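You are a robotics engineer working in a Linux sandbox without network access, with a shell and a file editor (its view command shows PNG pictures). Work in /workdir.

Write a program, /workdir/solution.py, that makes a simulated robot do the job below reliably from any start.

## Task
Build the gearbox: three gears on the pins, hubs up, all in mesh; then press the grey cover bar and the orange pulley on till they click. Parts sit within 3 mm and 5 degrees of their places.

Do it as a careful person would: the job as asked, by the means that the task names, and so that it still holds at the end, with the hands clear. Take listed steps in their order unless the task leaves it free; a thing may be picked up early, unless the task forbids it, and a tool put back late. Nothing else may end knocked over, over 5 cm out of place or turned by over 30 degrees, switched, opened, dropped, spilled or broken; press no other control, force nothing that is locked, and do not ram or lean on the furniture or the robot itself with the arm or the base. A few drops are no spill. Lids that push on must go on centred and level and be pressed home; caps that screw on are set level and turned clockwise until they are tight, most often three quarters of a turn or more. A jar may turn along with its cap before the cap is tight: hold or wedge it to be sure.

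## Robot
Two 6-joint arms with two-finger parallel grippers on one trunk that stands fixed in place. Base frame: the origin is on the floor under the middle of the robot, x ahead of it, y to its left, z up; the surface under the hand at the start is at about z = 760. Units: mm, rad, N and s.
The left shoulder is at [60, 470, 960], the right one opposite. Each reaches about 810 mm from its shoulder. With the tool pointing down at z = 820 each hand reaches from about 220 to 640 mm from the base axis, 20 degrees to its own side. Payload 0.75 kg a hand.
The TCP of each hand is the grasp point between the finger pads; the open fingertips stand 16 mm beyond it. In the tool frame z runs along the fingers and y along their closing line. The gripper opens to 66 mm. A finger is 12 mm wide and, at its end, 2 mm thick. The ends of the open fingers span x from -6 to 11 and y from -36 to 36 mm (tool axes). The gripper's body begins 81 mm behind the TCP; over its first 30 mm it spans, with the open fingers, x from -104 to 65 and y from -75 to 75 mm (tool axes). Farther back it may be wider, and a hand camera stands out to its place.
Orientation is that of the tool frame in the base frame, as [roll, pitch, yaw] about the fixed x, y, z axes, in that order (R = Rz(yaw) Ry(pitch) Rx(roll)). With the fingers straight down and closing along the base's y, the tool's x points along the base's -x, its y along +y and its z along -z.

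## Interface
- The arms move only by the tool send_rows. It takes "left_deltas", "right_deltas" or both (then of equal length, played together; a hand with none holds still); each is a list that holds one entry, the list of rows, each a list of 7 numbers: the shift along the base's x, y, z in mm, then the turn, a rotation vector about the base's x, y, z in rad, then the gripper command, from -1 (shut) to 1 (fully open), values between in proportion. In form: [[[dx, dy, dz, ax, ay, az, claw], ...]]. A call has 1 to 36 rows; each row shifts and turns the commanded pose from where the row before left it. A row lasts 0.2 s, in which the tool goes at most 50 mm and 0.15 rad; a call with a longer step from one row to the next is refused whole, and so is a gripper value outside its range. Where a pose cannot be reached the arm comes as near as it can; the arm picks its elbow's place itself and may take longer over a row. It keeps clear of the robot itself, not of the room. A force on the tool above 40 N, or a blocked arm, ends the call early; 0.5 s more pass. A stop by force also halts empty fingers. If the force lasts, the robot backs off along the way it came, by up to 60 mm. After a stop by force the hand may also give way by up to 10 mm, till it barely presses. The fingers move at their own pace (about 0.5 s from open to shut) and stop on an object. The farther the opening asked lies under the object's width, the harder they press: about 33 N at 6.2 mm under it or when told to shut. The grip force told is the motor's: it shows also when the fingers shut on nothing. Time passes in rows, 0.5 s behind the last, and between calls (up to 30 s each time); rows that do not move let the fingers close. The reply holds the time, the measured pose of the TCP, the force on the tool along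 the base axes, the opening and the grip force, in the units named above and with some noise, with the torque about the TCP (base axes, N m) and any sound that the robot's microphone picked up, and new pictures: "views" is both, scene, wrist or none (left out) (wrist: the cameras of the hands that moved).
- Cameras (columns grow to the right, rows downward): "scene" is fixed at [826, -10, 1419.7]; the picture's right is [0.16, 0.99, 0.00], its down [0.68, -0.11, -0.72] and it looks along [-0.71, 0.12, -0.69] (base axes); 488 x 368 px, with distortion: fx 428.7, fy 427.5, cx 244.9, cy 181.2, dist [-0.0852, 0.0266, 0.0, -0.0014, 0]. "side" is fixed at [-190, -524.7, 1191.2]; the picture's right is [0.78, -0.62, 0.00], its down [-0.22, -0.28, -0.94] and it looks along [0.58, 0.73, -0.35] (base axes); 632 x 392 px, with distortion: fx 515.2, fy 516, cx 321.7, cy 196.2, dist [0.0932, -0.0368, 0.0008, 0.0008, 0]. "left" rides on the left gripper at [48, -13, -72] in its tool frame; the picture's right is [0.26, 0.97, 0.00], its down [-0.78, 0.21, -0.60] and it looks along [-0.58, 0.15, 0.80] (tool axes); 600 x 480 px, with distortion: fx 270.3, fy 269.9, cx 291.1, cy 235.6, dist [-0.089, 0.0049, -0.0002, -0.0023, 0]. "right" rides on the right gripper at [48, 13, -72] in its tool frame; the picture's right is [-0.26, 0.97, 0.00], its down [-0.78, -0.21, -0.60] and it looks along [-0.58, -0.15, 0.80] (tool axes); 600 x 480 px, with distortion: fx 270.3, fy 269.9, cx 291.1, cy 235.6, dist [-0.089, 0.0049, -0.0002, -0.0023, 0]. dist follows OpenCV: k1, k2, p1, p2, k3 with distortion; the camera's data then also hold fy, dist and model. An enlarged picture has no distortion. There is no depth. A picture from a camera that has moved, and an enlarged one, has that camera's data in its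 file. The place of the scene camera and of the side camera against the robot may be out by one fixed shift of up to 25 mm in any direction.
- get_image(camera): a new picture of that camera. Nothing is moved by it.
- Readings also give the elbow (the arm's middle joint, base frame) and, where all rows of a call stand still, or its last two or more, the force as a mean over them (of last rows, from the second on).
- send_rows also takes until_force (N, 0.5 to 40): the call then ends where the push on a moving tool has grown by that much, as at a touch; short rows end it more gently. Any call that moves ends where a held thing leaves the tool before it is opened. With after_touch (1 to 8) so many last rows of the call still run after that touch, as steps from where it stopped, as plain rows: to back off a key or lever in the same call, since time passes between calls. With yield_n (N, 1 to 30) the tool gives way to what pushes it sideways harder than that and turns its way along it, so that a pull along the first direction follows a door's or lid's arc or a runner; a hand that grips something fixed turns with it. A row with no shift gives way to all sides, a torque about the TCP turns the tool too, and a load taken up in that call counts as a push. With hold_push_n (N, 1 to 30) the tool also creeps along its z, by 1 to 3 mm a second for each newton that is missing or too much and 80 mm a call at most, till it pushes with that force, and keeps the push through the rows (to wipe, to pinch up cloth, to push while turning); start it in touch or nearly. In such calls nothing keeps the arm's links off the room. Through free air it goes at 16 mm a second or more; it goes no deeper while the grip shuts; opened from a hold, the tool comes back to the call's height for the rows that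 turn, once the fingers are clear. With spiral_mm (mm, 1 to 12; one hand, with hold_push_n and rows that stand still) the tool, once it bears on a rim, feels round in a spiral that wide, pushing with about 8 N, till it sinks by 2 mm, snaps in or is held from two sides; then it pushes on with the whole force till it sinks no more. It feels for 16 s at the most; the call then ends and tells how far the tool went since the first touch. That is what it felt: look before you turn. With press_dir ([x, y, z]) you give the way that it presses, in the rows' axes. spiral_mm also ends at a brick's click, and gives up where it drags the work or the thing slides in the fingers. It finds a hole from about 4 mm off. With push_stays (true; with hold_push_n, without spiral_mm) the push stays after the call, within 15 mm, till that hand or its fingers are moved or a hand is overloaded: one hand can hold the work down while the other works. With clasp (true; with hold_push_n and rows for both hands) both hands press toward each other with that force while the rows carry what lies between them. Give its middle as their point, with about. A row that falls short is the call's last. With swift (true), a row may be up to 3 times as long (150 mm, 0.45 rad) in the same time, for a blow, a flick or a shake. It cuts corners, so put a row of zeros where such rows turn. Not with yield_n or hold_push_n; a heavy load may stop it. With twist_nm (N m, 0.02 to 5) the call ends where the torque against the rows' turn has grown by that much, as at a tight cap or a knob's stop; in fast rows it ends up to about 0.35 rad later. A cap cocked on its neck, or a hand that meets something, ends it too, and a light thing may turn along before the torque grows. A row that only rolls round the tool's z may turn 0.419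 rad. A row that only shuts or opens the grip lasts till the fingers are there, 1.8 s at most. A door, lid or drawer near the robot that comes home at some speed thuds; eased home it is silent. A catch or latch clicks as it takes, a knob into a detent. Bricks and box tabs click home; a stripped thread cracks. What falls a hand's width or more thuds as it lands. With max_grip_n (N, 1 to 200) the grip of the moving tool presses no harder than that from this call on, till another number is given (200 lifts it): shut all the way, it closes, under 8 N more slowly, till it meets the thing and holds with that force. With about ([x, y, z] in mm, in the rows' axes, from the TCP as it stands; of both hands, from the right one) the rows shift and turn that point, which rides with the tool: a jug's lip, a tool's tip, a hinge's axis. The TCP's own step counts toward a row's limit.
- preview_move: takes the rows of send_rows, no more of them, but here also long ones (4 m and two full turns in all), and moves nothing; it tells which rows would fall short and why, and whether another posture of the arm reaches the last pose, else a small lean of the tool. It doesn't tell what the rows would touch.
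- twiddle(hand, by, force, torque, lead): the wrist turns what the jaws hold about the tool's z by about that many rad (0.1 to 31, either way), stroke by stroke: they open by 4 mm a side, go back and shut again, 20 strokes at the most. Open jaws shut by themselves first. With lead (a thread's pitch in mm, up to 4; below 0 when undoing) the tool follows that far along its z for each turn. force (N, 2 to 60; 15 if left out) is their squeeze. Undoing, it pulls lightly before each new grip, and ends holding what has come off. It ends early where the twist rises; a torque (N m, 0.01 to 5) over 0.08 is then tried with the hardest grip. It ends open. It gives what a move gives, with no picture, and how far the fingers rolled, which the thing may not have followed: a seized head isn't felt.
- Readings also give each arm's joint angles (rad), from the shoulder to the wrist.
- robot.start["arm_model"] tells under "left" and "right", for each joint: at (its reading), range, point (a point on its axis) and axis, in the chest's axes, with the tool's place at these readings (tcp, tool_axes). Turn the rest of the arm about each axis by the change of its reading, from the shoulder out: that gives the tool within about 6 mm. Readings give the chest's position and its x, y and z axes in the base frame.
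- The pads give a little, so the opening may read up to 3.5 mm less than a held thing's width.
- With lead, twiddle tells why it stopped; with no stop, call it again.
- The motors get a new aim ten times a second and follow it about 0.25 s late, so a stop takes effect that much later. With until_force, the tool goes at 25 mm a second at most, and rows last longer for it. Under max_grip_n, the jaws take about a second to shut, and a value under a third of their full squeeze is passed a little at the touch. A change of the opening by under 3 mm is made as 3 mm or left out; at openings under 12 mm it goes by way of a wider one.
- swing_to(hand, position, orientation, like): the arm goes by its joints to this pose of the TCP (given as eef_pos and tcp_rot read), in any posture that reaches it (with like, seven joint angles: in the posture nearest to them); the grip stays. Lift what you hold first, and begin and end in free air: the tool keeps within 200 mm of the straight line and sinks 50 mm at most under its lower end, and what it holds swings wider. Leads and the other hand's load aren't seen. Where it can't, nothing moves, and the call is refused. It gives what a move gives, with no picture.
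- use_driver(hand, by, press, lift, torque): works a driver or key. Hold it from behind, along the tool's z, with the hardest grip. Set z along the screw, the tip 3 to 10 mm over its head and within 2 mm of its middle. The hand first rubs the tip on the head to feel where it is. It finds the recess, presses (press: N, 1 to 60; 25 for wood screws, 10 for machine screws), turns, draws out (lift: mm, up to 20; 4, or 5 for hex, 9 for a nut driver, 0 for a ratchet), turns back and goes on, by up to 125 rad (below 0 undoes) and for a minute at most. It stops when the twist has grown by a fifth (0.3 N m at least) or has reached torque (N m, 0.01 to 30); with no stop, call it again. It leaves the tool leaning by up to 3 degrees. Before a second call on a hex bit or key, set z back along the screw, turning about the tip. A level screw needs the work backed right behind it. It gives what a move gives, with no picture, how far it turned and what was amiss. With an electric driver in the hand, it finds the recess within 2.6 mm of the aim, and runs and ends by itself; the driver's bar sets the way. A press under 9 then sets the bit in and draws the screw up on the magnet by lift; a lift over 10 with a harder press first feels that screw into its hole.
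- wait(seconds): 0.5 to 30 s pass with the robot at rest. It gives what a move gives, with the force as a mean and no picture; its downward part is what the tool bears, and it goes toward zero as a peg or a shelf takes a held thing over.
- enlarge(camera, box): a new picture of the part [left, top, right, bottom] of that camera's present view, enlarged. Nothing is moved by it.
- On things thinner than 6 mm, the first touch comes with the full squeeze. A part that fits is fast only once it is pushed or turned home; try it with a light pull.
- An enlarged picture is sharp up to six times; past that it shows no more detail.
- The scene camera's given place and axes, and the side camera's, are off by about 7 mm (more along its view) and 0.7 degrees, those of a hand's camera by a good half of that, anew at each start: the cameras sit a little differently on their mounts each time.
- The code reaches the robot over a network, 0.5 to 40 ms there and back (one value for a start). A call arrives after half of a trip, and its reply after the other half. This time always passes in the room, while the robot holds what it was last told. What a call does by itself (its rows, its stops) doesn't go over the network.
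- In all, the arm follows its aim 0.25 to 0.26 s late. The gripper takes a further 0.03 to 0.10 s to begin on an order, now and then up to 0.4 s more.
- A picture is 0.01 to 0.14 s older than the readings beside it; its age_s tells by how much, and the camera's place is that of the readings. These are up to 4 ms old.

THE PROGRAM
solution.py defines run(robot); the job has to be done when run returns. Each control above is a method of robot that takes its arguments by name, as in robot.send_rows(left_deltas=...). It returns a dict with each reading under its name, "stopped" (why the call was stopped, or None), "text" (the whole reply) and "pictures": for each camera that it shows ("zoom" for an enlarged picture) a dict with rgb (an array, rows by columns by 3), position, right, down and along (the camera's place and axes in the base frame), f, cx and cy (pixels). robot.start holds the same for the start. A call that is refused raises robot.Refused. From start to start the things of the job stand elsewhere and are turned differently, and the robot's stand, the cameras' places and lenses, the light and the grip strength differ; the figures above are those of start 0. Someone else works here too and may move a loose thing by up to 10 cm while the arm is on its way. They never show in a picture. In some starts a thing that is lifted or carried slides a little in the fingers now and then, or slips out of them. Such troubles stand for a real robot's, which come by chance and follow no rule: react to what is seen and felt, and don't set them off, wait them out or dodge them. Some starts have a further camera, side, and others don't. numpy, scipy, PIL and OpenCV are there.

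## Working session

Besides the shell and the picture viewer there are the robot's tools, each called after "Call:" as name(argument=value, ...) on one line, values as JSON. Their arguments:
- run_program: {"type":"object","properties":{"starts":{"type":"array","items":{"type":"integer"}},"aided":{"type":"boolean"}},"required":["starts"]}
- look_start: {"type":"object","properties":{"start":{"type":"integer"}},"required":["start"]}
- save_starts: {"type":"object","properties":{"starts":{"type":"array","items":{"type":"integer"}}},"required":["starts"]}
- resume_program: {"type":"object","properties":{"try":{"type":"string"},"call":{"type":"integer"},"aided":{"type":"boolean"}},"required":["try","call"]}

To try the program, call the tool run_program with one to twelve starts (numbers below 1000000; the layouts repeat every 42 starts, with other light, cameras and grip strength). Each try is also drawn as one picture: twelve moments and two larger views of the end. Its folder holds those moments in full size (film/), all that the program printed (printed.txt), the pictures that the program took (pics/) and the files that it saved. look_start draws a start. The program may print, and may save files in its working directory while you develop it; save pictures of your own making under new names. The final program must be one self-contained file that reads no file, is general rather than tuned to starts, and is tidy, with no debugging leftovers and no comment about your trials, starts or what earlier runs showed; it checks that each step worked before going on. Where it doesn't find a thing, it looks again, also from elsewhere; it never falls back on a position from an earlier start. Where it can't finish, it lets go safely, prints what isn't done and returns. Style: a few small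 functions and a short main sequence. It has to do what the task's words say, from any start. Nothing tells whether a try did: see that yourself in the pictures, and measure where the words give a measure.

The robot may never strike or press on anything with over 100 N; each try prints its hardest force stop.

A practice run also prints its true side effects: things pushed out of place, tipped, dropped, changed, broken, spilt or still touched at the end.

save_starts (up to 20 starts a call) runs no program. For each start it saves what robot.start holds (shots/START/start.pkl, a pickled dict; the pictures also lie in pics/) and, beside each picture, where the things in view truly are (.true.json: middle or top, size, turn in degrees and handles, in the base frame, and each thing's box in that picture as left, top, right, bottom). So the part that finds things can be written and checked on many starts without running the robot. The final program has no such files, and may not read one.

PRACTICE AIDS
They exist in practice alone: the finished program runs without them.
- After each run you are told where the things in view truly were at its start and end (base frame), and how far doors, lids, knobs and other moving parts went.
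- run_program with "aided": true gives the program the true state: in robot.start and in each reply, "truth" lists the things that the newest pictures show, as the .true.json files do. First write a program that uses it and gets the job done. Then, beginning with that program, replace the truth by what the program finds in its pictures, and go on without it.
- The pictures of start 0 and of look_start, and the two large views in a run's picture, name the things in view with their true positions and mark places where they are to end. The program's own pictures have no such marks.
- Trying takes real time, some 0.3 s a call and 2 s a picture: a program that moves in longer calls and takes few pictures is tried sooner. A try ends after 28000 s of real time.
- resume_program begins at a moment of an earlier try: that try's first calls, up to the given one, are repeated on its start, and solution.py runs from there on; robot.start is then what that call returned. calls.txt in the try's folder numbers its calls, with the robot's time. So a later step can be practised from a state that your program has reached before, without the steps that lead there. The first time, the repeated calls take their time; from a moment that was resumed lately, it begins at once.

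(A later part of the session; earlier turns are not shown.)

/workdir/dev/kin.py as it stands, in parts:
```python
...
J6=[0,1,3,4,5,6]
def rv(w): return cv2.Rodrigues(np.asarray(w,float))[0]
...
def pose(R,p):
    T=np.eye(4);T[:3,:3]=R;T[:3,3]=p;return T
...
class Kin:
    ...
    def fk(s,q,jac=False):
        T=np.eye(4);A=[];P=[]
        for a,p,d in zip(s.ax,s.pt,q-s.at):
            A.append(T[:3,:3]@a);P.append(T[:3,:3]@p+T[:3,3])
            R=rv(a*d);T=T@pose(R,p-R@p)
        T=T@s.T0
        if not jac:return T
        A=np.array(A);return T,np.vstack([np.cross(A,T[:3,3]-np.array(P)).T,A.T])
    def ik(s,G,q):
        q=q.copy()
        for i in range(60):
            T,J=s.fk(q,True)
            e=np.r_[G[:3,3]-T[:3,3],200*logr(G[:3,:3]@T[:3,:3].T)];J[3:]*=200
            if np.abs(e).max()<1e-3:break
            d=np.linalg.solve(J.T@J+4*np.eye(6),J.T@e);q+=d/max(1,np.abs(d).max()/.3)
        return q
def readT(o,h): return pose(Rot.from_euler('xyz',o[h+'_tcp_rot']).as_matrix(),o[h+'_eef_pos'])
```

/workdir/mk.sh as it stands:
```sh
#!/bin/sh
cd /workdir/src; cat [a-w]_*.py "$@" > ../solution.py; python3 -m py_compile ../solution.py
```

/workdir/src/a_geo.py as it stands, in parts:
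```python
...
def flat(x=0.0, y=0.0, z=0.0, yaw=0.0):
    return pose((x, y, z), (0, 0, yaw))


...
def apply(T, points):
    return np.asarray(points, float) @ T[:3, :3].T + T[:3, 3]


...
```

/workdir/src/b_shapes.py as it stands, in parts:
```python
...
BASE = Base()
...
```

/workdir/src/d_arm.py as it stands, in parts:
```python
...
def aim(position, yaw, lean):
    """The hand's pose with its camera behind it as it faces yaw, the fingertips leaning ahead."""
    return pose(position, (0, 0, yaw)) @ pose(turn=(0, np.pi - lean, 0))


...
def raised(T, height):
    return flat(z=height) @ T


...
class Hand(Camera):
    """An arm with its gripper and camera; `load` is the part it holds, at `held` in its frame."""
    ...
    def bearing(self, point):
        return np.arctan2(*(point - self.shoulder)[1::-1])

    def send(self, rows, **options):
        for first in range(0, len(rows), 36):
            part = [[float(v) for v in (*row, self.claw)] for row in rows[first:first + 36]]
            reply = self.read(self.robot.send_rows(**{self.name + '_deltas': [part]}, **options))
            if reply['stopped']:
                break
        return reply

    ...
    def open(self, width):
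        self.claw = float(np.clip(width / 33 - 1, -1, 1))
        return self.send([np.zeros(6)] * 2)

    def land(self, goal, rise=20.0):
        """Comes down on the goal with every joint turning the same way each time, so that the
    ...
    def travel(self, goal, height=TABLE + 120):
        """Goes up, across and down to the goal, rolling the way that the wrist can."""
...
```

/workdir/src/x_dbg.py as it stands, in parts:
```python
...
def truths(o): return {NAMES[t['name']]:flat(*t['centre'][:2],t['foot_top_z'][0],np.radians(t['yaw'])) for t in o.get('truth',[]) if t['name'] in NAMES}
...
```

```bash
cd /workdir; cat runs/010_start0/printed.txt | sed 's/  */ /g; s/\. / /g'
```

```text
land t=9.8 [-0.87 2.55 4.88] q=[1040 841 927 0 1243 -3.] F=[-0.45 -0.03 1.6 ]
 wait t=10.8 [-0.89 2.66 4.18] q=[1040 841 929 0 1239 -3.] F=[3.19 0.5 2.1 ]
 wait t=11.9 [-1 2.69 2.87] q=[1040 841 932 0 1236 -3.] F=[ 3.73 -0.81 1.8 ]
 wait t=12.9 [-1.1 2.65 2.57] q=[1040 841 932 0 1236 -3.] F=[ 3.74 -0.23 1.8 ]
 wait t=13.9 [-1.23 2.68 2.37] q=[1040 841 934 0 1236 -3.] F=[ 2.48 -0.86 2.1 ]
 wait t=15.0 [-1.18 2.6 2.17] q=[1040 841 934 0 1236 -3.] F=[2.42 0.04 3.2 ]
 wait t=16.0 [-1.29 2.54 1.97] q=[1040 841 934 0 1236 -3.] F=[3.04 0.75 1.6 ]
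land t=18.6 [1.44 0.61 3.62] q=[1038 853 906 -3 1250 2.] F=[1.65 0.16 2.4 ]
 wait t=19.6 [1.36 0.56 3.32] q=[1038 853 908 -3 1250 2.] F=[0.86 0.51 2.5 ]
 wait t=20.6 [1.2 0.46 2.71] q=[1038 853 908 -3 1250 2.] F=[1.27 0.4 3.3 ]
 wait t=21.7 [1.08 0.41 2.51] q=[1038 853 908 -3 1250 2.] F=[ 0.32 -0.16 2.1 ]
 wait t=22.7 [1 0.36 2.21] q=[1038 855 908 -3 1250 2.] F=[0.55 0.44 2.4 ]
 wait t=23.8 [0.88 0.17 2.11] q=[1038 855 909 -3 1250 2.] F=[-0.28 -0.51 1.9 ]
 wait t=24.8 [0.77 0.12 1.91] q=[1038 855 909 -3 1250 2.] F=[0.44 1.42 2.3 ]
land t=27.3 [ 0.16 -0.11 -0.4 ] q=[1037 855 916 -2 1241 3.] F=[3.24 0.41 2 ]
 wait t=28.4 [-0.09 -0.12 -0.81] q=[1037 855 918 -2 1241 3.] F=[4.32 0.35 2 ]
 wait t=29.4 [-0.17 -0.17 -0.81] q=[1037 855 918 -2 1241 3.] F=[ 3.87 -0.26 2.1 ]
 wait t=30.5 [-0.26 -0.22 -1.01] q=[1037 855 918 -2 1241 3.] F=[ 2.92 -0.02 1.7 ]
 wait t=31.5 [-0.37 -0.28 -1.31] q=[1037 855 920 -2 1241 2.] F=[2.23 0.16 2 ]
 wait t=32.5 [-0.38 -0.05 -1.81] q=[1037 855 920 -2 1241 2.] F=[2.4 0.26 1.4 ]
 wait t=33.6 [-0.46 -0.1 -2.01] q=[1037 855 920 -3 1241 2.] F=[ 2.52 -0.14 1.4 ]
r+ t=34.3 [-0.54 -0.15 -2.11] q=[1037 855 920 -3 1241 2.] F=[1.63 0.38 1.6 ] pic [-0.3 -0.98 -2.12] true [-0.69 -0.25 -2.99] 0.66
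r+ t=35.1 [-0.54 -0.15 -2.21] q=[1037 855 920 -3 1241 2.] F=[-7.72 0.08 0.5 ]
r+ t=35.9 [ 0.89 -0.2 -1.99] q=[1037 857 920 -2 1234 2.] F=[4.94 0.49 2.7 ]
r+ t=36.6 [ 0.9 -0.2 -2.09] q=[1037 857 922 -2 1234 2.] F=[ 4.51 -0.35 2.2 ]
r+ t=37.4 [ 0.73 -0.16 -2.3 ] q=[1037 857 922 -2 1234 2.] F=[-0.9 -0.65 1.6 ]
r+ t=38.1 [ 0.66 -0.26 -4.9 ] q=[1037 857 930 -2 1222 2.] F=[ 5.61 -0.05 1.4 ] pic [ 1.26 -0.82 -4.9 ] true [ 0.69 -0.14 -5.68] 0.72
r+ t=39.0 [ 0.27 -0.24 -5.11] q=[1037 857 930 -2 1223 2.] F=[-4.01 -0.28 -0.1 ]
r+ t=39.7 [ 0.27 -0.24 -5.11] q=[1037 857 930 -2 1223 2.] F=[-3.01 0.77 0.3 ]
r+ t=40.5 [ 0.18 -0.29 -5.11] q=[1037 857 930 -2 1223 2.] F=[ 0.02 -0.22 0.3 ]
r+ t=41.2 [ 0.19 -0.29 -5.21] q=[1037 857 930 -2 1223 2.] F=[-0.38 -0.34 0.4 ]
r+ t=42.0 [ 0.19 -0.29 -5.31] q=[1037 857 930 -2 1223 2.] F=[0.72 0.54 1.1 ] pic [ 0.78 -0.88 -5.23] true [ 0.2 -0.27 -6.03] 0.74
r+ t=42.9 [ 0.13 -0.3 -10.11] q=[1037 857 948 -2 1203 0.] F=[ 6.09 0.12 -0.6 ]
r+ t=43.6 [ -1.03 -0.24 -10.23] q=[1037 857 948 -2 1208 0.] F=[-2.34 -0.57 -1 ]
r+ t=44.4 [ -1.51 -0.27 -10.24] q=[1037 857 946 -2 1210 0.] F=[-8.05 -0.35 -0.5 ]
r+ t=45.1 [-1.05 -0.33 -8.43] q=[1037 857 941 -2 1215 0.] F=[-10.05 0.68 -1.5 ]
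r+ t=45.9 [ 1.93 -0.09 -7.88] q=[1037 857 941 -2 1201 0.] F=[ 5.54 -0.32 -0.8 ] pic [ 2.68 -0.87 -8.33] true [ 2.06 -0.16 -8.8 ] 0.75
r- t=46.8 [ 0.86 -0.25 -10 ] q=[1037 857 948 -2 1199 0.] F=[ 3.03 -0.41 -1.3 ] pic [ 0.98 -0.91 -10.19] true [ 0.88 -0.29 -10.63] 0.74
r- t=47.7 [ -0.18 -0.22 -10.02] q=[1037 857 948 -2 1204 0.] F=[-2.28 0.51 -1.1 ]
r- t=48.4 [-0.05 -0.26 -9.92] q=[1037 857 946 -2 1204 0.] F=[-2.64 -0.05 -0.6 ]
r- t=49.2 [-0.05 -0.26 -9.82] q=[1037 857 946 -2 1204 0.] F=[-3.5 0.6 -1.1]
r- t=49.9 [ 0.09 -0.3 -9.71] q=[1037 857 946 -2 1204 0.] F=[-3.24 0.76 -0.3 ]
r- t=50.7 [-0.56 -0.38 -6.62] q=[1037 857 935 -2 1220 0.] F=[-11.2 -0.12 -0.3 ] pic [ 0.21 -0.71 -7.03] true [-0.48 -0.35 -7.58] 0.75
r- t=51.5 [-0.51 -0.47 -6.52] q=[1037 857 935 -2 1220 0.] F=[-6.28 0 0 ]
r- t=52.3 [-0.42 -0.42 -6.52] q=[1037 857 935 -2 1220 0.] F=[-7.94 0.06 -0.2 ]
r- t=53.0 [ 0.57 -0.22 -7.1 ] q=[1037 857 937 -2 1215 0.] F=[8.01 0.21 1.2 ]
r- t=53.8 [-0.35 -0.42 -8.62] q=[1037 857 942 -2 1211 0.] F=[ 9.52 -0.18 0.3 ]
r- t=54.5 [-0.35 -0.42 -8.72] q=[1037 857 942 -2 1211 0.] F=[9.13 0.29 0.4 ] pic [-0.16 -1.02 -9.16] true [-0.69 -0.35 -9.65] 0.71
r- t=55.4 [-1.23 -0.2 -8.93] q=[1037 857 942 -2 1215 0.] F=[-1.47 0.52 -1.1 ]
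r- t=56.1 [-1.23 -0.2 -8.83] q=[1035 857 942 -2 1215 0.] F=[-0.43 0.33 -0.2 ]
r- t=56.8 [-2.55 -0.32 -8.85] q=[1035 857 942 -2 1222 0.] F=[-0.34 0.38 -1.2 ]
r- t=57.6 [-2.69 -0.28 -8.75] q=[1035 857 942 -2 1222 0.] F=[ 1.68 -0.28 -0.8 ]
r- t=58.3 [-4.67 -0.32 -8.98] q=[1035 857 942 -2 1232 0.] F=[-10.1 0.18 -2 ] pic [-4.19 -0.81 -9.31] true [ -4.74 -0.67 -10.03] 0.76
r- t=59.2 [-4.59 -0.27 -8.88] q=[1035 857 942 0 1232 0.] F=[-2.05 0.53 -0.7 ]
r- t=59.9 [-4.45 -0.31 -8.78] q=[1035 857 941 0 1232 0.] F=[-1.39 -0.59 -0.3 ]
r- t=60.7 [-4.46 -0.31 -8.68] q=[1035 857 941 0 1230 0.] F=[-1.46 0.3 -0.1 ]
r- t=61.4 [-4.37 -0.26 -8.68] q=[1035 857 941 0 1232 0.] F=[-7.1 0.21 -0.6 ]
r- t=62.2 [-5.29 -1.43 -8.59] q=[1035 857 941 -5 1236 0.] F=[-6.18 -0.75 -0.5 ] pic [-4.64 -1.86 -8.79] true [-5.16 -1.75 -9.67] 0.73
r- t=63.0 [-5.15 -1.47 -8.49] q=[1035 857 941 -5 1236 0.] F=[-5.6 0.63 -1.2 ]
t+ t=63.9 [-5.54 -1.45 -8.49] q=[1035 857 941 -5 1237 0.] F=[-5.76 0.31 -0.9 ] pic [-5 -2.09 -8.84] true [-5.46 -1.9 -9.55] 0.75
t+ t=64.7 [-5.95 -0.92 -8.6 ] q=[1035 857 939 -2 1241 0.] F=[-1.39 -0.01 -0.2 ]
t+ t=65.4 [-5.82 -0.95 -8.5 ] q=[1035 857 939 -2 1241 0.] F=[-5.13 0.22 -1.6 ]
t+ t=66.2 [-5.82 -0.95 -8.4 ] q=[1035 857 939 -2 1241 0.] F=[-5.08 0.13 -0.1 ]
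t+ t=66.9 [-5.73 -0.9 -8.3 ] q=[1035 857 939 -2 1241 0.] F=[-4.52 -0.81 -0.5 ]
t+ t=67.7 [-4.84 0.11 -8.28] q=[1035 857 939 2 1236 0.] F=[-0.29 0.88 0.3 ] pic [-4.34 -0.45 -8.21] true [-4.85 -0.38 -9.07] 0.76
t+ t=68.5 [-4.84 0.11 -8.28] q=[1035 857 939 2 1236 0.] F=[-0.14 0.04 0.9 ]
t+ t=69.3 [-4.94 0.06 -8.28] q=[1035 857 939 2 1237 0.] F=[-7.86 -0.47 -0.5 ]
t+ t=70.0 [-4.9 2.46 -7.18] q=[1035 857 935 12 1241 -9.] F=[-12.05 0.53 -0.8 ]
t+ t=70.8 [-4.81 2.52 -7.07] q=[1035 857 935 14 1241 -9.] F=[-6.63 0.61 -0.9 ]
t+ t=71.6 [-3.91 2.45 -6.96] q=[1035 857 935 14 1237 -9.] F=[-2.25 -0.52 0.2 ] pic [-3.39 1.63 -7.42] true [-4.34 2.27 -8.16] 0.73
t+ t=72.5 [-4.54 2.46 -6.97] q=[1035 857 934 14 1241 -9.] F=[-3.45 -0.07 0.2 ]
t+ t=73.2 [-4.42 2.49 -6.97] q=[1035 857 934 14 1241 -9.] F=[-2.81 0.43 -0.9 ]
t+ t=74.0 [-4.42 2.49 -6.97] q=[1035 857 934 14 1241 -9.] F=[-3.58 1.14 -0.5 ]
t+ t=74.7 [-4.43 2.49 -6.87] q=[1035 857 934 14 1241 -9.] F=[-3.62 -0.17 -1.2 ]
t+ t=75.4 [-4.43 2.49 -6.87] q=[1035 857 934 14 1241 -9.] F=[-0.83 1.02 0.1 ] pic [-3.79 1.62 -7.24] true [-4.71 2.16 -7.96] 0.73
t- t=76.3 [-4.29 2.45 -6.87] q=[1035 857 934 14 1239 -9.] F=[ 0.34 -0.38 0.3 ] pic [-3.66 1.68 -7.31] true [-4.62 2.15 -7.97] 0.76
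t- t=77.1 [-4.2 2.5 -6.86] q=[1035 857 934 14 1239 -9.] F=[-3.96 -0.37 0.4 ]
t- t=77.9 [-4.2 2.5 -6.86] q=[1035 857 934 14 1239 -9.] F=[-4.25 -0.08 -0.5 ]
t- t=78.6 [-4.2 2.5 -6.86] q=[1035 857 934 14 1239 -9.] F=[-2.76 0.93 -0.6 ]
t- t=79.4 [-4.2 2.5 -6.86] q=[1035 857 934 14 1239 -9.] F=[3.43 0.29 0.9 ]
t- t=80.1 [-4.29 2.45 -6.97] q=[1035 857 934 14 1239 -9.] F=[2.56 0 0.5 ] pic [-3.66 1.68 -7.31] true [-4.59 2.12 -7.97] 0.75
t- t=81.0 [-4.29 2.45 -6.97] q=[1035 857 934 14 1239 -10.] F=[0.01 2.33 0.3 ]
t- t=81.8 [-5.21 1.28 -7.18] q=[1035 857 934 9 1244 -10.] F=[-6.22 0.5 -0.3 ]
t- t=82.6 [-5.03 1.16 -7.08] q=[1035 857 934 9 1243 -10.] F=[ 0.55 0.44 -0.5 ]
t- t=83.3 [-4.34 1.29 -7.07] q=[1035 857 934 9 1241 -10.] F=[1.99 0.37 1 ]
t- t=84.0 [-4.34 1.29 -7.17] q=[1035 857 934 9 1241 -10.] F=[1.16 1.38 0 ] pic [-3.98 0.52 -7.49] true [-4.62 0.85 -8.02] 0.72
t- t=84.9 [-4.43 1.24 -7.17] q=[1035 857 934 9 1241 -10.] F=[1.15 0.8 0.5 ]
t- t=85.6 [-4.55 1.2 -7.17] q=[1035 857 934 9 1241 -10.] F=[-8.2 -0.09 0 ]
t- t=86.4 [-4.81 -0.08 -7.08] q=[1035 857 934 3 1243 -10.] F=[-8.61 0.6 0 ]
t- t=87.1 [-4.81 -0.08 -6.98] q=[1035 857 934 3 1243 -10.] F=[-8.42 -0.1 -1.1 ]
t- t=87.9 [-4.64 -0.12 -6.98] q=[1035 857 932 3 1243 -10.] F=[-7.95 0.87 -0.6 ] pic [-4.19 -0.75 -7.13] true [-4.85 -0.24 -7.86] 0.74
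t- t=88.7 [-4.71 -1.27 -6.68] q=[1035 857 932 -3 1244 -3.] F=[-5.62 0.86 -0.2 ]
t- t=89.5 [-4.66 -1.36 -6.58] q=[1035 857 932 -3 1244 -3.] F=[-5.71 0.22 -0.7 ]
t- t=90.2 [-4.57 -1.31 -6.58] q=[1035 857 932 -3 1244 -3.] F=[-5.03 -0.54 0.5 ]
t- t=91.0 [-4.57 -1.31 -6.58] q=[1035 857 932 -3 1244 -3.] F=[-4.67 -0.56 -0.2 ]
t- t=91.7 [-4.68 -2.39 -6.68] q=[1035 857 932 -9 1244 -3.] F=[-4.61 -0.06 0.8 ] pic [-4.01 -3.15 -6.95] true [-4.38 -2.85 -7.58] 0.74
t- t=92.5 [-4.54 -2.42 -6.68] q=[1035 857 930 -9 1244 -3.] F=[-3.12 -0.22 -0.5 ]
z t=93.3 [-4.16 -2.44 -6.67] q=[1035 857 930 -9 1241 -3.] F=[-0.72 0.62 1 ] pic [-3.46 -3.18 -6.8 ] true [-3.82 -2.82 -7.45] 0.73
z t=94.1 [-3.99 -2.48 -6.67] q=[1035 857 930 -9 1241 -3.] F=[-3.34 0.93 0.5 ]
z t=94.9 [-3.69 -2.41 -6.47] q=[1035 859 930 -9 1241 -3.] F=[-3.33 -0.46 0.5 ]
z t=95.6 [-3.69 -2.41 -6.57] q=[1035 859 930 -9 1241 -3.] F=[-3.29 -0.32 0.3 ]
z t=96.4 [-3.29 -2.43 -6.56] q=[1035 859 930 -9 1239 -3.] F=[-4.63 0.16 1.1 ]
z t=97.1 [-3.29 -2.43 -6.56] q=[1035 859 930 -9 1239 -3.] F=[-3.83 -0.41 1.3 ] pic [-2.66 -2.99 -6.84] true [-3.21 -2.73 -7.69] 0.72
z t=98.0 [-3.2 -2.41 -6.66] q=[1035 859 930 -9 1239 -3.] F=[-3.72 0 1.2 ]
z t=98.7 [-3.2 -2.41 -6.76] q=[1035 859 930 -9 1239 -3.] F=[-4 -1.09 1.7 ]
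z t=99.5 [-3.2 -2.41 -6.76] q=[1035 859 930 -9 1239 -3.] F=[-3.84 -0.18 1.7 ]
z t=100.2 [-2.41 -2.45 -6.85] q=[1035 859 930 -10 1234 -3.] F=[1.41 0.37 1.5 ]
z t=101.0 [-1.95 -2.42 -6.94] q=[1035 859 930 -10 1232 -3.] F=[2.16 0.47 2 ] pic [-1.47 -2.93 -6.87] true [-1.77 -2.54 -7.9 ] 0.75
z t=101.8 [-2.08 -2.38 -7.14] q=[1035 859 932 -10 1232 -3.] F=[ 1.47 -0.52 2.1 ]
z t=102.5 [-1.77 -2.45 -7.34] q=[1035 859 932 -10 1230 -3.] F=[0.33 0.43 1.9 ]
z t=103.3 [-1.85 -2.5 -7.44] q=[1035 859 932 -10 1229 -3.] F=[-0.2 0.34 2.3 ]
```

```bash
cd /workdir; cat > src/x_exp2.py <<'E'
def run(robot):
    L,R=Hand(robot,'left'),Hand(robot,'right');tr=truths(robot.start)
    L.travel(aim((260,350,980),-.5,0));h=R;B=tr[BASE];LOG=[]
    P=apply(B,(-28,0,110));yaw=h.bearing(P);G=aim(P,yaw,.15);F=flat(*P,yaw)
    h.travel(raised(G,20));h.open(14)
    def do(tag,rows):
        o=h.send(rows);LOG.append((tag,np.sum(rows,0),{k:v for k,v in o.items() if k.startswith('right') or k in('t','text')}))
    def wrist(d):
        z=h.pose[:3,2];w=np.cross(z,F[:3,:3]@d)/216
        return np.r_[np.cross(w,200*z),w]
    Z=np.zeros(6)
    h.land(G)
    for i in range(8):do('still',[Z]*3)
    for i in range(12):do('tiny',[[0,0,.01*(-1)**i,0,0,0]])
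    for name,d,n in(('r+',(.3,0,0),20),('r-',(-.3,0,0),20),('t+',(0,.3,0),16)):
        for i in range(n):do(name,[wrist(np.array(d))])
    for i in range(30):do('z',[[0,0,-.5,0,0,0]])
    for i in range(20):do('x',[[.5*np.cos(yaw),.5*np.sin(yaw),0,0,0,0]])
    pickle.dump(LOG,open('log.pkl','wb'));print(LOG[3][2]['text'])
E
./mk.sh x_dbg.py x_exp2.py; cat > dev/t4.py <<'E'
import sys;sys.path.insert(0,'dev')
from kin import *
np.set_printoptions(suppress=True,linewidth=200,precision=1,formatter={'float':lambda x:f'{x:6.1f}'})
st=pickle.load(open('shots/0/start.pkl','rb'));k=Kin(st,'right');L=pickle.load(open(sys.argv[1],'rb'));q0=None
for tag,d,o in L:
    T=readT(o,'right');q=k.ik(T,np.array(o['right_joint angles'])[J6]);_,J=k.fk(q,True)
    if q0 is None:q0=q;C=T.copy();p0=T[:3,3]
    C=pose(rv(d[3:])@C[:3,:3],C[:3,3]+d[:3]);qc=k.ik(C,q)
    tau=J.T@np.r_[np.array(o['right_contact_force'])/1000,o['right_torque']]
    print(f'{tag:5s}',(qc-q0)[:5]*1000,(q-q0)[:5]*1000,tau[:5]*10)
E
```

```text
(no output)
```

Call:
run_program(starts=[0], aided=true)

```text
start 0: the program ran to its end; ended at 107 s after 130 calls; force stops 0; side effects: none; picture: runs/011_start0/film.png
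truly, at the start (base frame, mm): gearbox base middle [349.0, 6.0, 794.0], turned -108.0 degrees; white gear middle [283.0, -140.0, 768.0], turned 37.0 degrees; red gear middle [411.0, 170.0, 768.0], turned 39.0 degrees; blue gear middle [408.0, 276.0, 776.0], turned 179.0 degrees; cover bar middle [255.0, 77.0, 764.0], turned -92.0 degrees; pulley middle [433.0, -122.0, 766.0], turned 89.0 degrees; green practice board middle [495.0, 15.0, 774.0], turned -90.0 degrees; steel board holder middle [495.0, 15.0, 767.0], turned -90.0 degrees; soldering iron middle [561.0, -105.0, 799.0], turned -90.0 degrees; soldering iron rest middle [560.0, -90.0, 783.0], turned -90.0 degrees; tester contact spring middle [521.0, 232.0, 785.0], slid to -0.0 (shut 0.0, open 2.0); first bay contact spring middle [576.0, 80.0, 791.0], slid to -0.0 (shut 0.0, open 2.0); test button middle [526.0, 188.0, 780.0], slid to -0.0 (shut 0.0, open 2.0); yellow battery tester middle [545.0, 205.0, 774.0], turned -94.0 degrees; white battery charger middle [620.0, 65.0, 777.0], turned -88.0 degrees; yellow bell button middle [552.0, 373.0, 779.0], slid to -0.0 (shut 0.0, open 2.0)
truly, at the end (base frame, mm): gearbox base middle [349.0, 6.0, 794.0], turned -108.0 degrees; white gear middle [283.0, -140.0, 768.0], turned 37.0 degrees; red gear middle [411.0, 170.0, 768.0], turned 39.0 degrees; blue gear middle [408.0, 276.0, 776.0], turned 179.0 degrees; cover bar middle [255.0, 77.0, 764.0], turned -92.0 degrees; pulley middle [433.0, -122.0, 766.0], turned 89.0 degrees; green practice board middle [495.0, 15.0, 774.0], turned -90.0 degrees; steel board holder middle [495.0, 15.0, 767.0], turned -90.0 degrees; first bay contact spring middle [576.0, 80.0, 791.0], slid to -0.0 (shut 0.0, open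 2.0); test button middle [526.0, 188.0, 780.0], slid to -0.0 (shut 0.0, open 2.0); tester contact spring middle [521.0, 232.0, 785.0], slid to -0.0 (shut 0.0, open 2.0); yellow battery tester middle [545.0, 205.0, 774.0], turned -94.0 degrees; soldering iron rest middle [560.0, -90.0, 783.0], turned -90.0 degrees; white battery charger middle [620.0, 65.0, 777.0], turned -88.0 degrees; soldering iron middle [561.0, -105.0, 799.0], turned -90.0 degrees; yellow bell button middle [552.0, 373.0, 779.0], slid to -0.0 (shut 0.0, open 2.0)
truly, parts that move: tester contact spring slides from 0 (shut) to 2 (open) mm: -0 at the start, -0 to -0 on the way, -0 at the end; first bay contact spring slides from 0 (shut) to 2 (open) mm: -0 at the start, -0 to -0 on the way, -0 at the end; test button slides from 0 (shut) to 2 (open) mm: -0 at the start, -0 to -0 on the way, -0 at the end; yellow bell button slides from 0 (shut) to 2 (open) mm: -0 at the start, -0 to -0 on the way, -0 at the end; servo dial turns from 0 (shut) to 180 (open) degrees: 0 at the start, 0 to 0 on the way, 0 at the end
t: 14.2
left_eef_pos: [262.6, 348.0, 1000.1]
left_tcp_rot: [-3.128, 0.0, 2.639]
left_contact_force: [1.3, -2.4, -0.8]
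left_mean force: [2.26, -2.35, 0.74]
left_torque: [0.03, 0.0, 0.07]
left_width: 65.9
left_gripper_force: 0.1
left_joint angles: [0.531, -0.384, 0.0, 2.159, 0.014, 1.367, 0.024]
left_elbow: [11.0, 499.1, 1259.9]
right_eef_pos: [356.6, 35.3, 891.7]
right_tcp_rot: [3.14, 0.157, -2.098]
right_contact_force: [0.0, 0.4, 2.9]
right_mean force: [0.54, 0.78, 2.16]
right_torque: [-0.07, 0.07, -0.03]
right_width: 14.3
right_gripper_force: 0.2
right_joint angles: [1.038, 0.801, 0.0, 0.894, 0.003, 1.29, -0.005]
right_elbow: [190.0, -249.0, 1126.0]
right joints allow a turn about the tool's z of: [2.967, -2.967]
chest position: [0.0, -0.2, 960.0]
chest axes: [[1.0, 0.0, 0.0], [0.0, 1.0, 0.0], [0.0, 0.0, 1.0]]
```

```bash
cd /workdir; python3 dev/t4.py runs/011_start0/log.pkl | sed 's/  */ /g'
```

```text
still [ 0.0 0.0 0.0 0.0 0.0] [ 0.0 0.0 0.0 0.0 0.0] [ 2.3 -15.6 -13.1 1.4 -4.8]
still [ -0.0 0.0 -0.0 -0.0 0.0] [ 0.1 0.6 -1.3 -0.0 2.7] [ 1.7 -15.5 -9.8 1.2 -1.5]
still [ -0.0 0.0 -0.0 -0.0 0.0] [ 0.0 0.4 0.4 -0.0 1.2] [ 2.3 -15.7 -10.3 1.2 -2.0]
still [ -0.0 0.0 -0.0 -0.0 -0.0] [ -0.0 2.1 -2.0 -0.0 3.9] [ 0.9 -16.3 -9.4 0.7 -0.6]
still [ -0.0 0.0 -0.0 -0.0 -0.0] [ -0.1 1.8 -0.5 0.0 2.7] [ -1.9 -12.8 -9.0 0.1 -2.0]
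still [ -0.0 0.0 -0.0 -0.0 -0.0] [ 0.2 1.6 1.5 -0.0 0.8] [ 2.0 -6.3 -5.2 1.2 -1.6]
still [ -0.0 0.0 -0.0 -0.0 -0.0] [ 0.2 3.0 -0.6 -0.1 3.5] [ 2.5 -16.3 -10.1 1.4 -1.6]
still [ -0.0 0.0 -0.0 -0.0 -0.0] [ 0.1 2.8 0.9 -0.1 2.3] [ 0.8 -11.6 -7.4 0.9 -1.3]
tiny [ -0.0 -0.0 -0.0 -0.0 0.0] [ -0.1 3.8 -0.7 -0.0 2.9] [ -1.2 -8.6 -3.2 -0.0 1.6]
tiny [ -0.0 0.0 -0.0 -0.0 -0.0] [ -0.2 3.5 0.6 -0.0 1.9] [ -5.8 -12.8 -6.4 -1.3 0.3]
tiny [ -0.0 -0.0 -0.0 -0.0 0.0] [ -0.2 5.5 -3.1 -0.0 5.5] [ -3.2 -6.7 -3.8 -0.6 -0.2]
tiny [ -0.0 0.0 -0.0 -0.0 -0.0] [ -0.3 5.2 -1.8 -0.0 4.6] [ 0.7 -9.5 -3.6 1.0 1.4]
tiny [ -0.0 -0.0 -0.0 -0.0 0.0] [ -0.3 4.8 -0.8 0.0 3.9] [ -1.5 -11.6 -3.6 0.2 2.4]
tiny [ -0.0 0.0 -0.0 -0.0 -0.0] [ -0.4 4.5 0.5 0.0 3.0] [ -3.8 -10.1 -3.5 -1.0 1.8]
tiny [ -0.0 -0.0 -0.0 -0.0 0.0] [ -0.4 4.6 0.7 0.0 2.7] [ 2.1 -4.4 -1.3 1.5 1.2]
tiny [ -0.0 0.0 -0.0 -0.0 -0.0] [ -0.5 4.2 1.7 0.0 2.1] [ -1.4 -9.5 -4.1 0.4 1.1]
tiny [ -0.0 -0.0 -0.0 -0.0 0.0] [ -0.5 4.3 1.9 0.0 1.8] [ -2.0 -5.9 -2.6 -0.2 0.5]
tiny [ -0.0 0.0 -0.0 -0.0 -0.0] [ -1.0 4.1 1.5 0.1 3.4] [ 2.0 -8.3 -2.5 0.9 1.9]
tiny [ -0.0 -0.0 -0.0 -0.0 0.0] [ -1.0 4.2 1.7 0.1 3.1] [ -2.9 0.9 3.7 -0.5 3.4]
tiny [ -0.0 0.0 -0.0 -0.0 -0.0] [ -1.0 4.2 2.0 0.1 2.8] [ -2.9 -8.4 -1.8 -0.8 2.8]
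r+ [ -0.0 0.0 -0.0 -0.0 -1.4] [ -1.0 3.9 3.0 0.1 2.2] [ 3.4 -8.4 -2.7 1.4 1.7]
r+ [ -0.0 0.0 -0.0 -0.0 -2.8] [ -1.0 6.5 1.5 0.1 3.0] [ -0.9 11.3 24.1 -0.0 17.8]
r+ [ -0.0 0.0 -0.0 -0.0 -4.1] [ -0.8 9.3 0.0 0.1 4.7] [ 2.2 15.6 34.7 1.2 26.1]
r+ [ -0.0 0.0 -0.0 -0.0 -5.5] [ -0.4 10.3 1.5 -2.2 -9.7] [ -4.7 -5.0 -8.5 -1.4 -5.5]
r+ [ -0.0 0.0 -0.0 -0.0 -6.9] [ -1.3 10.5 0.9 -1.0 -5.4] [ -5.5 8.5 19.3 -1.8 14.5]
r+ [ -0.0 0.0 -0.0 -0.0 -8.3] [ -1.5 10.8 0.5 -1.0 -5.2] [ -3.6 2.9 9.1 -0.8 7.6]
r+ [ -0.0 0.0 -0.0 -0.0 -9.6] [ -0.9 9.4 3.1 -1.1 -10.5] [ 0.5 -8.7 -13.3 0.3 -8.6]
r+ [ -0.0 0.1 -0.0 -0.0 -11.0] [ -0.9 9.5 3.3 -1.1 -10.8] [ 2.4 -12.6 -13.9 0.7 -7.1]
r+ [ -0.0 0.1 -0.0 -0.0 -12.4] [ -0.8 9.3 4.0 -1.1 -11.3] [ 0.2 1.0 6.7 0.3 6.0]
r+ [ -0.0 0.1 -0.0 -0.0 -13.8] [ -0.8 9.3 4.0 -1.1 -11.3] [ -7.3 2.5 9.2 -2.2 7.6]
r+ [ -0.0 0.1 -0.0 -0.0 -15.2] [ -0.6 10.2 2.7 0.2 -20.9] [ -1.1 -13.6 -22.0 -0.6 -14.5]
r+ [ -0.0 0.1 -0.0 -0.0 -16.5] [ -0.6 9.6 4.2 0.2 -21.8] [ 0.5 -16.4 -21.8 -0.5 -12.9]
r+ [ -0.0 0.1 -0.0 -0.0 -17.9] [ -0.6 10.5 2.9 0.1 -19.4] [ 5.0 -3.7 -2.9 1.0 -1.3]
r+ [ -0.0 0.1 -0.0 -0.1 -19.3] [ -0.4 10.3 3.4 0.1 -19.6] [ -4.5 2.6 0.3 -1.9 -1.3]
r+ [ -0.0 0.1 -0.0 -0.1 -20.7] [ -0.4 10.3 3.4 0.1 -19.6] [ -0.8 -1.0 -1.1 -0.7 -1.0]
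r+ [ -0.0 0.1 -0.0 -0.1 -22.0] [ -0.4 10.3 3.6 0.1 -19.9] [ 2.6 -0.9 -0.9 0.3 -0.5]
r+ [ -0.0 0.1 -0.0 -0.1 -23.4] [ -0.8 9.9 6.0 0.2 -23.9] [ 2.5 -6.7 -11.4 1.3 -7.3]
r+ [ -0.0 0.1 -0.0 -0.1 -24.8] [ -0.7 8.6 16.0 -2.1 -36.6] [ 2.9 11.2 7.5 1.4 1.6]
r+ [ -0.0 0.1 -0.0 -0.1 -26.2] [ -0.6 9.0 15.2 -2.1 -36.2] [ -1.9 2.0 6.2 -0.2 4.7]
r+ [ -0.0 0.1 -0.0 -0.1 -27.5] [ -0.7 8.5 15.8 -2.1 -36.3] [ 0.3 -2.8 -2.8 0.6 -1.0]
r- [ -0.0 0.1 -0.0 -0.1 -26.2] [ -0.7 8.9 17.0 -2.1 -37.9] [ -3.4 -15.4 -27.7 -0.7 -18.9]
r- [ -0.0 0.1 -0.0 -0.1 -24.8] [ -0.4 8.0 18.7 -2.1 -38.7] [ 1.9 -15.4 -26.4 1.1 -17.6]
r- [ -0.0 0.1 -0.0 -0.1 -23.4] [ -0.6 8.8 19.8 -2.1 -40.7] [ -1.2 -5.8 -22.7 -0.1 -18.8]
r- [ -0.0 0.1 -0.0 -0.1 -22.0] [ -0.3 8.1 21.2 -2.2 -36.4] [ -2.8 -1.2 -5.6 -1.2 -5.2]
r- [ -0.0 0.1 -0.0 -0.1 -20.7] [ -0.3 8.1 21.0 -2.2 -36.1] [ -0.6 -6.8 -22.5 -0.7 -18.1]
r- [ -0.0 0.1 -0.0 -0.1 -19.3] [ -0.4 7.7 22.0 -2.2 -36.8] [ 0.4 -14.4 -26.4 -0.2 -18.3]
r- [ -0.0 0.1 -0.0 -0.1 -17.9] [ -0.6 10.2 15.3 -1.0 -21.4] [ -2.8 17.5 25.8 -1.4 16.2]
r- [ -0.0 0.1 -0.0 -0.0 -16.5] [ -0.8 8.4 18.4 -0.9 -24.8] [ -0.4 10.4 14.5 -0.0 9.4]
r- [ -0.0 0.1 -0.0 -0.0 -15.2] [ -0.8 9.5 16.1 -0.9 -23.6] [ -1.0 15.6 28.1 -0.8 19.2]
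r- [ -0.0 0.1 -0.0 -0.0 -13.8] [ -0.5 9.7 15.1 -2.2 -23.8] [ 1.7 -1.6 0.7 -0.2 1.9]
r- [ -0.0 0.1 -0.0 -0.0 -12.4] [ -0.7 10.2 13.9 -1.1 -17.1] [ -4.7 9.7 16.8 -1.8 11.2]
r- [ -0.0 0.0 -0.0 -0.0 -11.0] [ -0.5 9.9 14.3 -2.1 -15.2] [ 3.3 18.9 27.2 0.3 16.9]
r- [ -0.0 0.0 -0.0 -0.0 -9.6] [ -0.5 9.8 14.1 -2.1 -14.9] [ 0.6 20.5 26.8 -0.2 15.6]
r- [ -0.0 0.0 -0.0 -0.0 -8.3] [ -0.5 10.3 12.4 -2.0 -13.8] [ 3.5 17.6 25.0 0.9 15.4]
r- [ -0.0 0.0 -0.0 -0.0 -6.9] [ -0.9 10.1 12.7 -0.9 -15.8] [ -9.9 7.6 5.6 -4.1 1.4]
r- [ -0.0 0.0 -0.0 -0.0 -5.5] [ -0.7 10.9 11.2 -1.0 -11.1] [ -2.7 10.4 17.6 -0.9 11.7]
r- [ -0.0 0.0 -0.0 -0.0 -4.1] [ -0.9 11.2 10.3 -0.9 -11.5] [ 0.1 -5.4 -11.5 -0.8 -8.1]
r- [ -0.0 0.0 -0.0 -0.0 -2.7] [ -1.2 8.7 15.0 -0.9 -12.6] [ -4.4 4.0 2.5 -1.9 0.0]
r- [ -0.0 -0.0 -0.0 -0.0 -1.4] [ -1.1 9.1 13.9 -0.9 -9.0] [ -0.2 10.2 12.7 -0.5 7.3]
r- [ -0.0 -0.0 -0.0 -0.0 0.0] [ -1.1 9.0 13.7 -0.9 -8.7] [ -1.9 4.1 7.7 -1.2 5.3]
t+ [ 0.0 -0.0 -0.0 1.4 0.0] [ -1.2 8.6 14.5 -0.9 -9.1] [ 1.7 1.0 1.5 0.3 0.6]
t+ [ 0.0 -0.0 -0.0 2.9 0.0] [ -0.7 9.7 12.2 -1.2 -1.9] [ 0.3 6.4 10.5 -0.4 6.9]
t+ [ 0.0 -0.0 -0.0 4.3 0.0] [ -0.7 9.6 12.0 -1.2 -1.6] [ -5.4 8.8 9.7 -2.3 4.7]
t+ [ 0.0 -0.0 -0.0 5.8 0.0] [ -0.3 9.0 11.7 -0.0 0.3] [ -1.6 9.3 20.8 -1.0 15.6]
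t+ [ 0.0 -0.0 -0.0 7.2 0.0] [ -0.6 10.5 8.5 1.8 3.0] [ 0.8 13.0 21.2 -0.4 14.3]
t+ [ 0.0 -0.0 -0.0 8.7 -0.0] [ -0.5 10.9 7.5 1.8 3.7] [ 0.7 14.6 22.2 -0.1 14.4]
t+ [ 0.0 0.0 0.0 10.1 -0.0] [ -0.6 9.5 9.8 1.8 0.7] [ 0.2 12.8 19.7 -0.5 12.8]
t+ [ 0.0 0.0 0.0 11.6 -0.0] [ -0.7 9.0 9.8 3.9 1.2] [ -1.9 8.6 20.2 -1.5 15.4]
t+ [ 0.0 0.0 0.0 13.0 -0.0] [ -0.6 9.4 8.8 3.9 1.9] [ 0.1 15.4 23.0 -0.8 14.8]
t+ [ 0.0 0.0 0.0 14.5 -0.0] [ -0.5 9.7 7.7 3.9 2.5] [ 4.2 12.3 20.2 0.7 14.2]
t+ [ 0.0 0.0 0.0 15.9 -0.0] [ -0.7 9.5 7.9 13.9 2.6] [ 5.7 16.0 28.8 1.4 20.1]
t+ [ 0.0 0.0 0.0 17.3 -0.0] [ -0.9 9.3 4.4 15.9 4.3] [ -4.3 16.1 33.1 -2.1 24.2]
t+ [ 0.0 0.0 0.0 18.8 -0.0] [ -0.8 9.7 3.6 15.9 4.7] [ 7.8 -0.0 11.5 2.4 11.6]
t+ [ 0.0 0.0 0.0 20.2 -0.0] [ -0.8 10.4 2.1 15.9 5.5] [ -3.5 13.6 21.2 -1.5 14.3]
t+ [ 0.0 0.0 0.0 21.7 -0.0] [ -0.9 10.1 2.2 16.0 3.8] [ 3.2 -8.2 -12.9 0.8 -8.1]
t+ [ 0.0 0.0 0.0 23.1 -0.0] [ -0.9 8.9 4.9 16.0 0.2] [ -0.4 -6.9 -5.2 -0.3 -1.3]
z [ 0.0 0.3 1.1 23.1 -1.4] [ -0.9 8.9 4.9 16.0 0.2] [ -7.7 -3.8 -5.6 -2.5 -3.4]
z [ 0.0 0.7 2.2 23.2 -2.8] [ -0.9 9.0 5.1 16.0 -0.1] [ -4.4 -6.7 -4.9 -1.3 -1.0]
z [ 0.0 1.0 3.3 23.2 -4.2] [ -0.9 10.2 2.9 16.0 -0.1] [ -2.1 -5.9 -7.1 -0.9 -3.6]
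z [ 0.0 1.3 4.4 23.2 -5.6] [ -1.0 10.4 2.0 16.0 0.7] [ -1.9 1.4 4.4 -0.9 4.0]
z [ 0.0 1.6 5.4 23.2 -7.0] [ -1.0 9.4 4.1 16.0 -4.5] [ -0.8 -9.2 -2.6 -0.6 2.6]
z [ 0.0 1.9 6.5 23.2 -8.4] [ -1.0 10.8 2.3 16.0 -5.1] [ 2.9 -14.0 -16.3 0.7 -8.5]
z [ 0.0 2.3 7.6 23.2 -9.8] [ -1.1 10.4 3.3 16.0 -5.7] [ 2.4 -7.8 -1.6 0.6 2.3]
z [ 0.0 2.6 8.6 23.2 -11.2] [ -1.1 10.5 3.5 16.0 -6.0] [ 1.7 -1.4 2.4 0.0 2.9]
z [ 0.0 3.0 9.7 23.2 -12.6] [ -1.2 11.1 2.6 16.0 -4.7] [ -0.6 -4.1 1.1 -0.7 3.1]
z [ 0.0 3.3 10.7 23.2 -14.0] [ -1.1 10.5 4.4 16.1 -8.9] [ -7.7 -11.0 -10.3 -2.7 -4.3]
z [ 0.0 3.6 11.8 23.2 -15.4] [ -1.2 10.5 6.4 16.1 -10.9] [ -3.0 -8.3 -6.5 -0.9 -1.9]
z [ 0.0 4.0 12.8 23.3 -16.8] [ -1.0 10.6 7.9 16.1 -12.5] [ -4.3 -17.4 -18.8 -1.9 -9.3]
z [ 0.0 4.3 13.8 23.3 -18.1] [ -1.0 10.9 8.7 16.1 -13.6] [ -2.7 -11.9 -14.7 -0.8 -8.2]
z [ 0.0 4.7 14.9 23.3 -19.5] [ -1.1 10.3 17.3 16.1 -21.5] [ 1.0 -15.0 -19.2 0.3 -11.1]
z [ 0.0 5.0 15.9 23.3 -20.9] [ -1.0 10.7 17.1 16.1 -20.7] [ 0.7 -4.0 5.6 0.4 7.0]
z [ 0.0 5.4 16.9 23.3 -22.3] [ -1.0 10.8 17.3 16.1 -21.0] [ -4.3 -2.6 8.3 -1.8 9.0]
z [ 0.0 5.8 17.9 23.3 -23.6] [ -1.2 11.1 17.0 16.1 -21.0] [ 4.4 -4.5 0.0 1.6 2.8]
z [ 0.0 6.1 18.9 23.3 -25.0] [ -1.2 11.3 17.0 16.1 -22.3] [ -3.8 -18.4 -15.3 -1.0 -5.5]
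z [ 0.0 6.5 19.9 23.3 -26.4] [ -1.0 11.2 17.7 16.1 -22.8] [ -3.2 -11.9 -10.6 -1.0 -4.0]
z [ 0.0 6.9 20.9 23.3 -27.7] [ -1.1 12.0 16.8 16.1 -22.7] [ -0.8 -5.8 -2.0 -0.7 1.3]
z [ 0.0 7.2 21.9 23.4 -29.1] [ -1.2 13.3 17.9 16.2 -24.2] [ -0.5 -1.5 9.4 -0.1 10.0]
z [ 0.0 7.6 22.9 23.4 -30.4] [ -1.3 13.0 19.1 16.2 -28.1] [ 0.1 -11.6 -8.9 -0.0 -2.6]
z [ 0.0 8.0 23.8 23.4 -31.8] [ -1.3 13.2 19.5 16.2 -28.6] [ 2.2 -12.6 -9.5 0.6 -2.7]
z [ 0.0 8.4 24.8 23.4 -33.2] [ -1.5 14.4 22.5 16.2 -30.8] [ 4.2 -11.0 -12.1 1.1 -5.8]
z [ 0.0 8.8 25.8 23.4 -34.5] [ -1.4 13.9 24.1 16.2 -31.9] [ 1.0 -16.9 -17.1 0.7 -7.7]
z [ 0.0 9.2 26.7 23.4 -35.9] [ -1.4 14.0 24.5 16.2 -32.4] [ -3.3 -15.7 -14.7 -1.3 -6.1]
z [ 0.0 9.5 27.7 23.4 -37.2] [ -0.9 15.8 27.7 16.2 -36.5] [ 2.3 -15.6 -15.1 1.1 -6.6]
z [ 0.0 9.9 28.6 23.4 -38.5] [ -1.0 15.5 28.7 16.2 -37.1] [ 0.6 -13.2 -13.9 0.2 -6.6]
z [ 0.0 10.3 29.6 23.4 -39.9] [ -0.9 16.1 28.3 16.2 -37.3] [ -1.7 -10.4 -6.9 -0.9 -1.2]
z [ 0.0 10.7 30.5 23.5 -41.2] [ -1.0 15.8 29.4 16.2 -38.2] [ 1.2 -2.4 -1.4 0.5 0.2]
x [ 0.0 13.2 26.0 23.4 -39.1] [ -1.3 15.6 29.8 16.3 -38.3] [ -5.2 -11.6 -7.8 -1.7 -1.5]
x [ 0.0 15.6 21.4 23.4 -37.0] [ -1.2 15.1 31.2 16.3 -39.2] [ -1.1 -6.2 3.7 -1.0 6.6]
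x [ 0.0 18.1 16.8 23.4 -34.8] [ -1.4 15.5 31.1 16.3 -39.5] [ 2.3 -10.1 0.8 0.6 5.7]
x [ 0.0 20.5 12.1 23.4 -32.6] [ -1.2 19.9 29.1 16.2 -34.0] [ 3.7 13.9 27.5 1.2 19.4]
x [ 0.0 23.0 7.5 23.4 -30.5] [ -1.2 25.2 21.0 16.2 -30.2] [ 6.7 14.6 32.3 2.2 23.7]
x [ -0.0 25.5 2.8 23.4 -28.3] [ -1.2 25.8 19.5 16.2 -29.3] [ -1.6 12.7 34.1 -0.1 26.6]
x [ -0.0 28.0 -2.0 23.3 -26.1] [ -1.3 26.4 18.1 16.2 -28.4] [ -0.3 10.5 29.8 -0.1 23.4]
x [ -0.0 30.6 -6.7 23.3 -23.8] [ -1.4 30.1 11.8 16.2 -25.8] [ 3.2 17.8 35.0 0.9 25.1]
x [ -0.0 33.1 -11.5 23.3 -21.6] [ -1.3 33.7 6.0 16.2 -23.7] [ 0.8 13.2 34.1 -0.1 26.5]
x [ -0.0 35.7 -16.3 23.3 -19.3] [ -1.4 36.5 2.1 16.2 -22.6] [ -3.6 12.4 31.8 -1.3 24.7]
x [ -0.0 38.3 -21.2 23.3 -17.0] [ -1.1 37.5 -1.7 16.1 -20.8] [ -1.6 17.5 35.8 -1.0 26.1]
x [ -0.0 40.9 -26.1 23.2 -14.7] [ -1.3 44.6 -14.1 16.1 -15.5] [ 2.6 20.8 38.6 0.5 27.8]
x [ -0.0 43.5 -31.0 23.2 -12.4] [ -1.6 51.3 -27.3 16.1 -8.0] [ 1.2 14.8 34.0 -0.0 26.3]
x [ -0.0 46.1 -36.0 23.2 -10.1] [ -1.5 50.6 -25.9 16.1 -8.6] [ 1.0 19.1 36.2 0.4 26.4]
x [ -0.0 48.7 -41.0 23.2 -7.7] [ -1.3 54.4 -33.8 16.1 -4.6] [ 5.3 11.2 30.5 1.6 25.1]
x [ -0.0 51.4 -46.0 23.2 -5.4] [ -1.4 57.2 -38.4 16.1 -2.8] [ 2.7 19.8 37.9 1.1 28.0]
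x [ -0.0 54.1 -51.1 23.2 -3.0] [ -1.1 62.9 -51.4 16.3 4.7] [ 1.2 17.8 37.7 0.2 29.1]
x [ -0.0 56.8 -56.2 23.1 -0.6] [ -1.1 63.5 -53.0 16.0 5.5] [ 4.3 19.6 37.0 1.2 27.6]
x [ -0.0 59.5 -61.3 23.1 1.9] [ -1.3 66.5 -57.4 16.3 6.9] [ 2.1 10.2 30.0 0.2 25.2]
x [ -0.0 62.3 -66.5 23.1 4.3] [ -1.3 66.6 -57.0 16.3 6.4] [ -3.2 11.0 33.6 -1.3 28.3]
```

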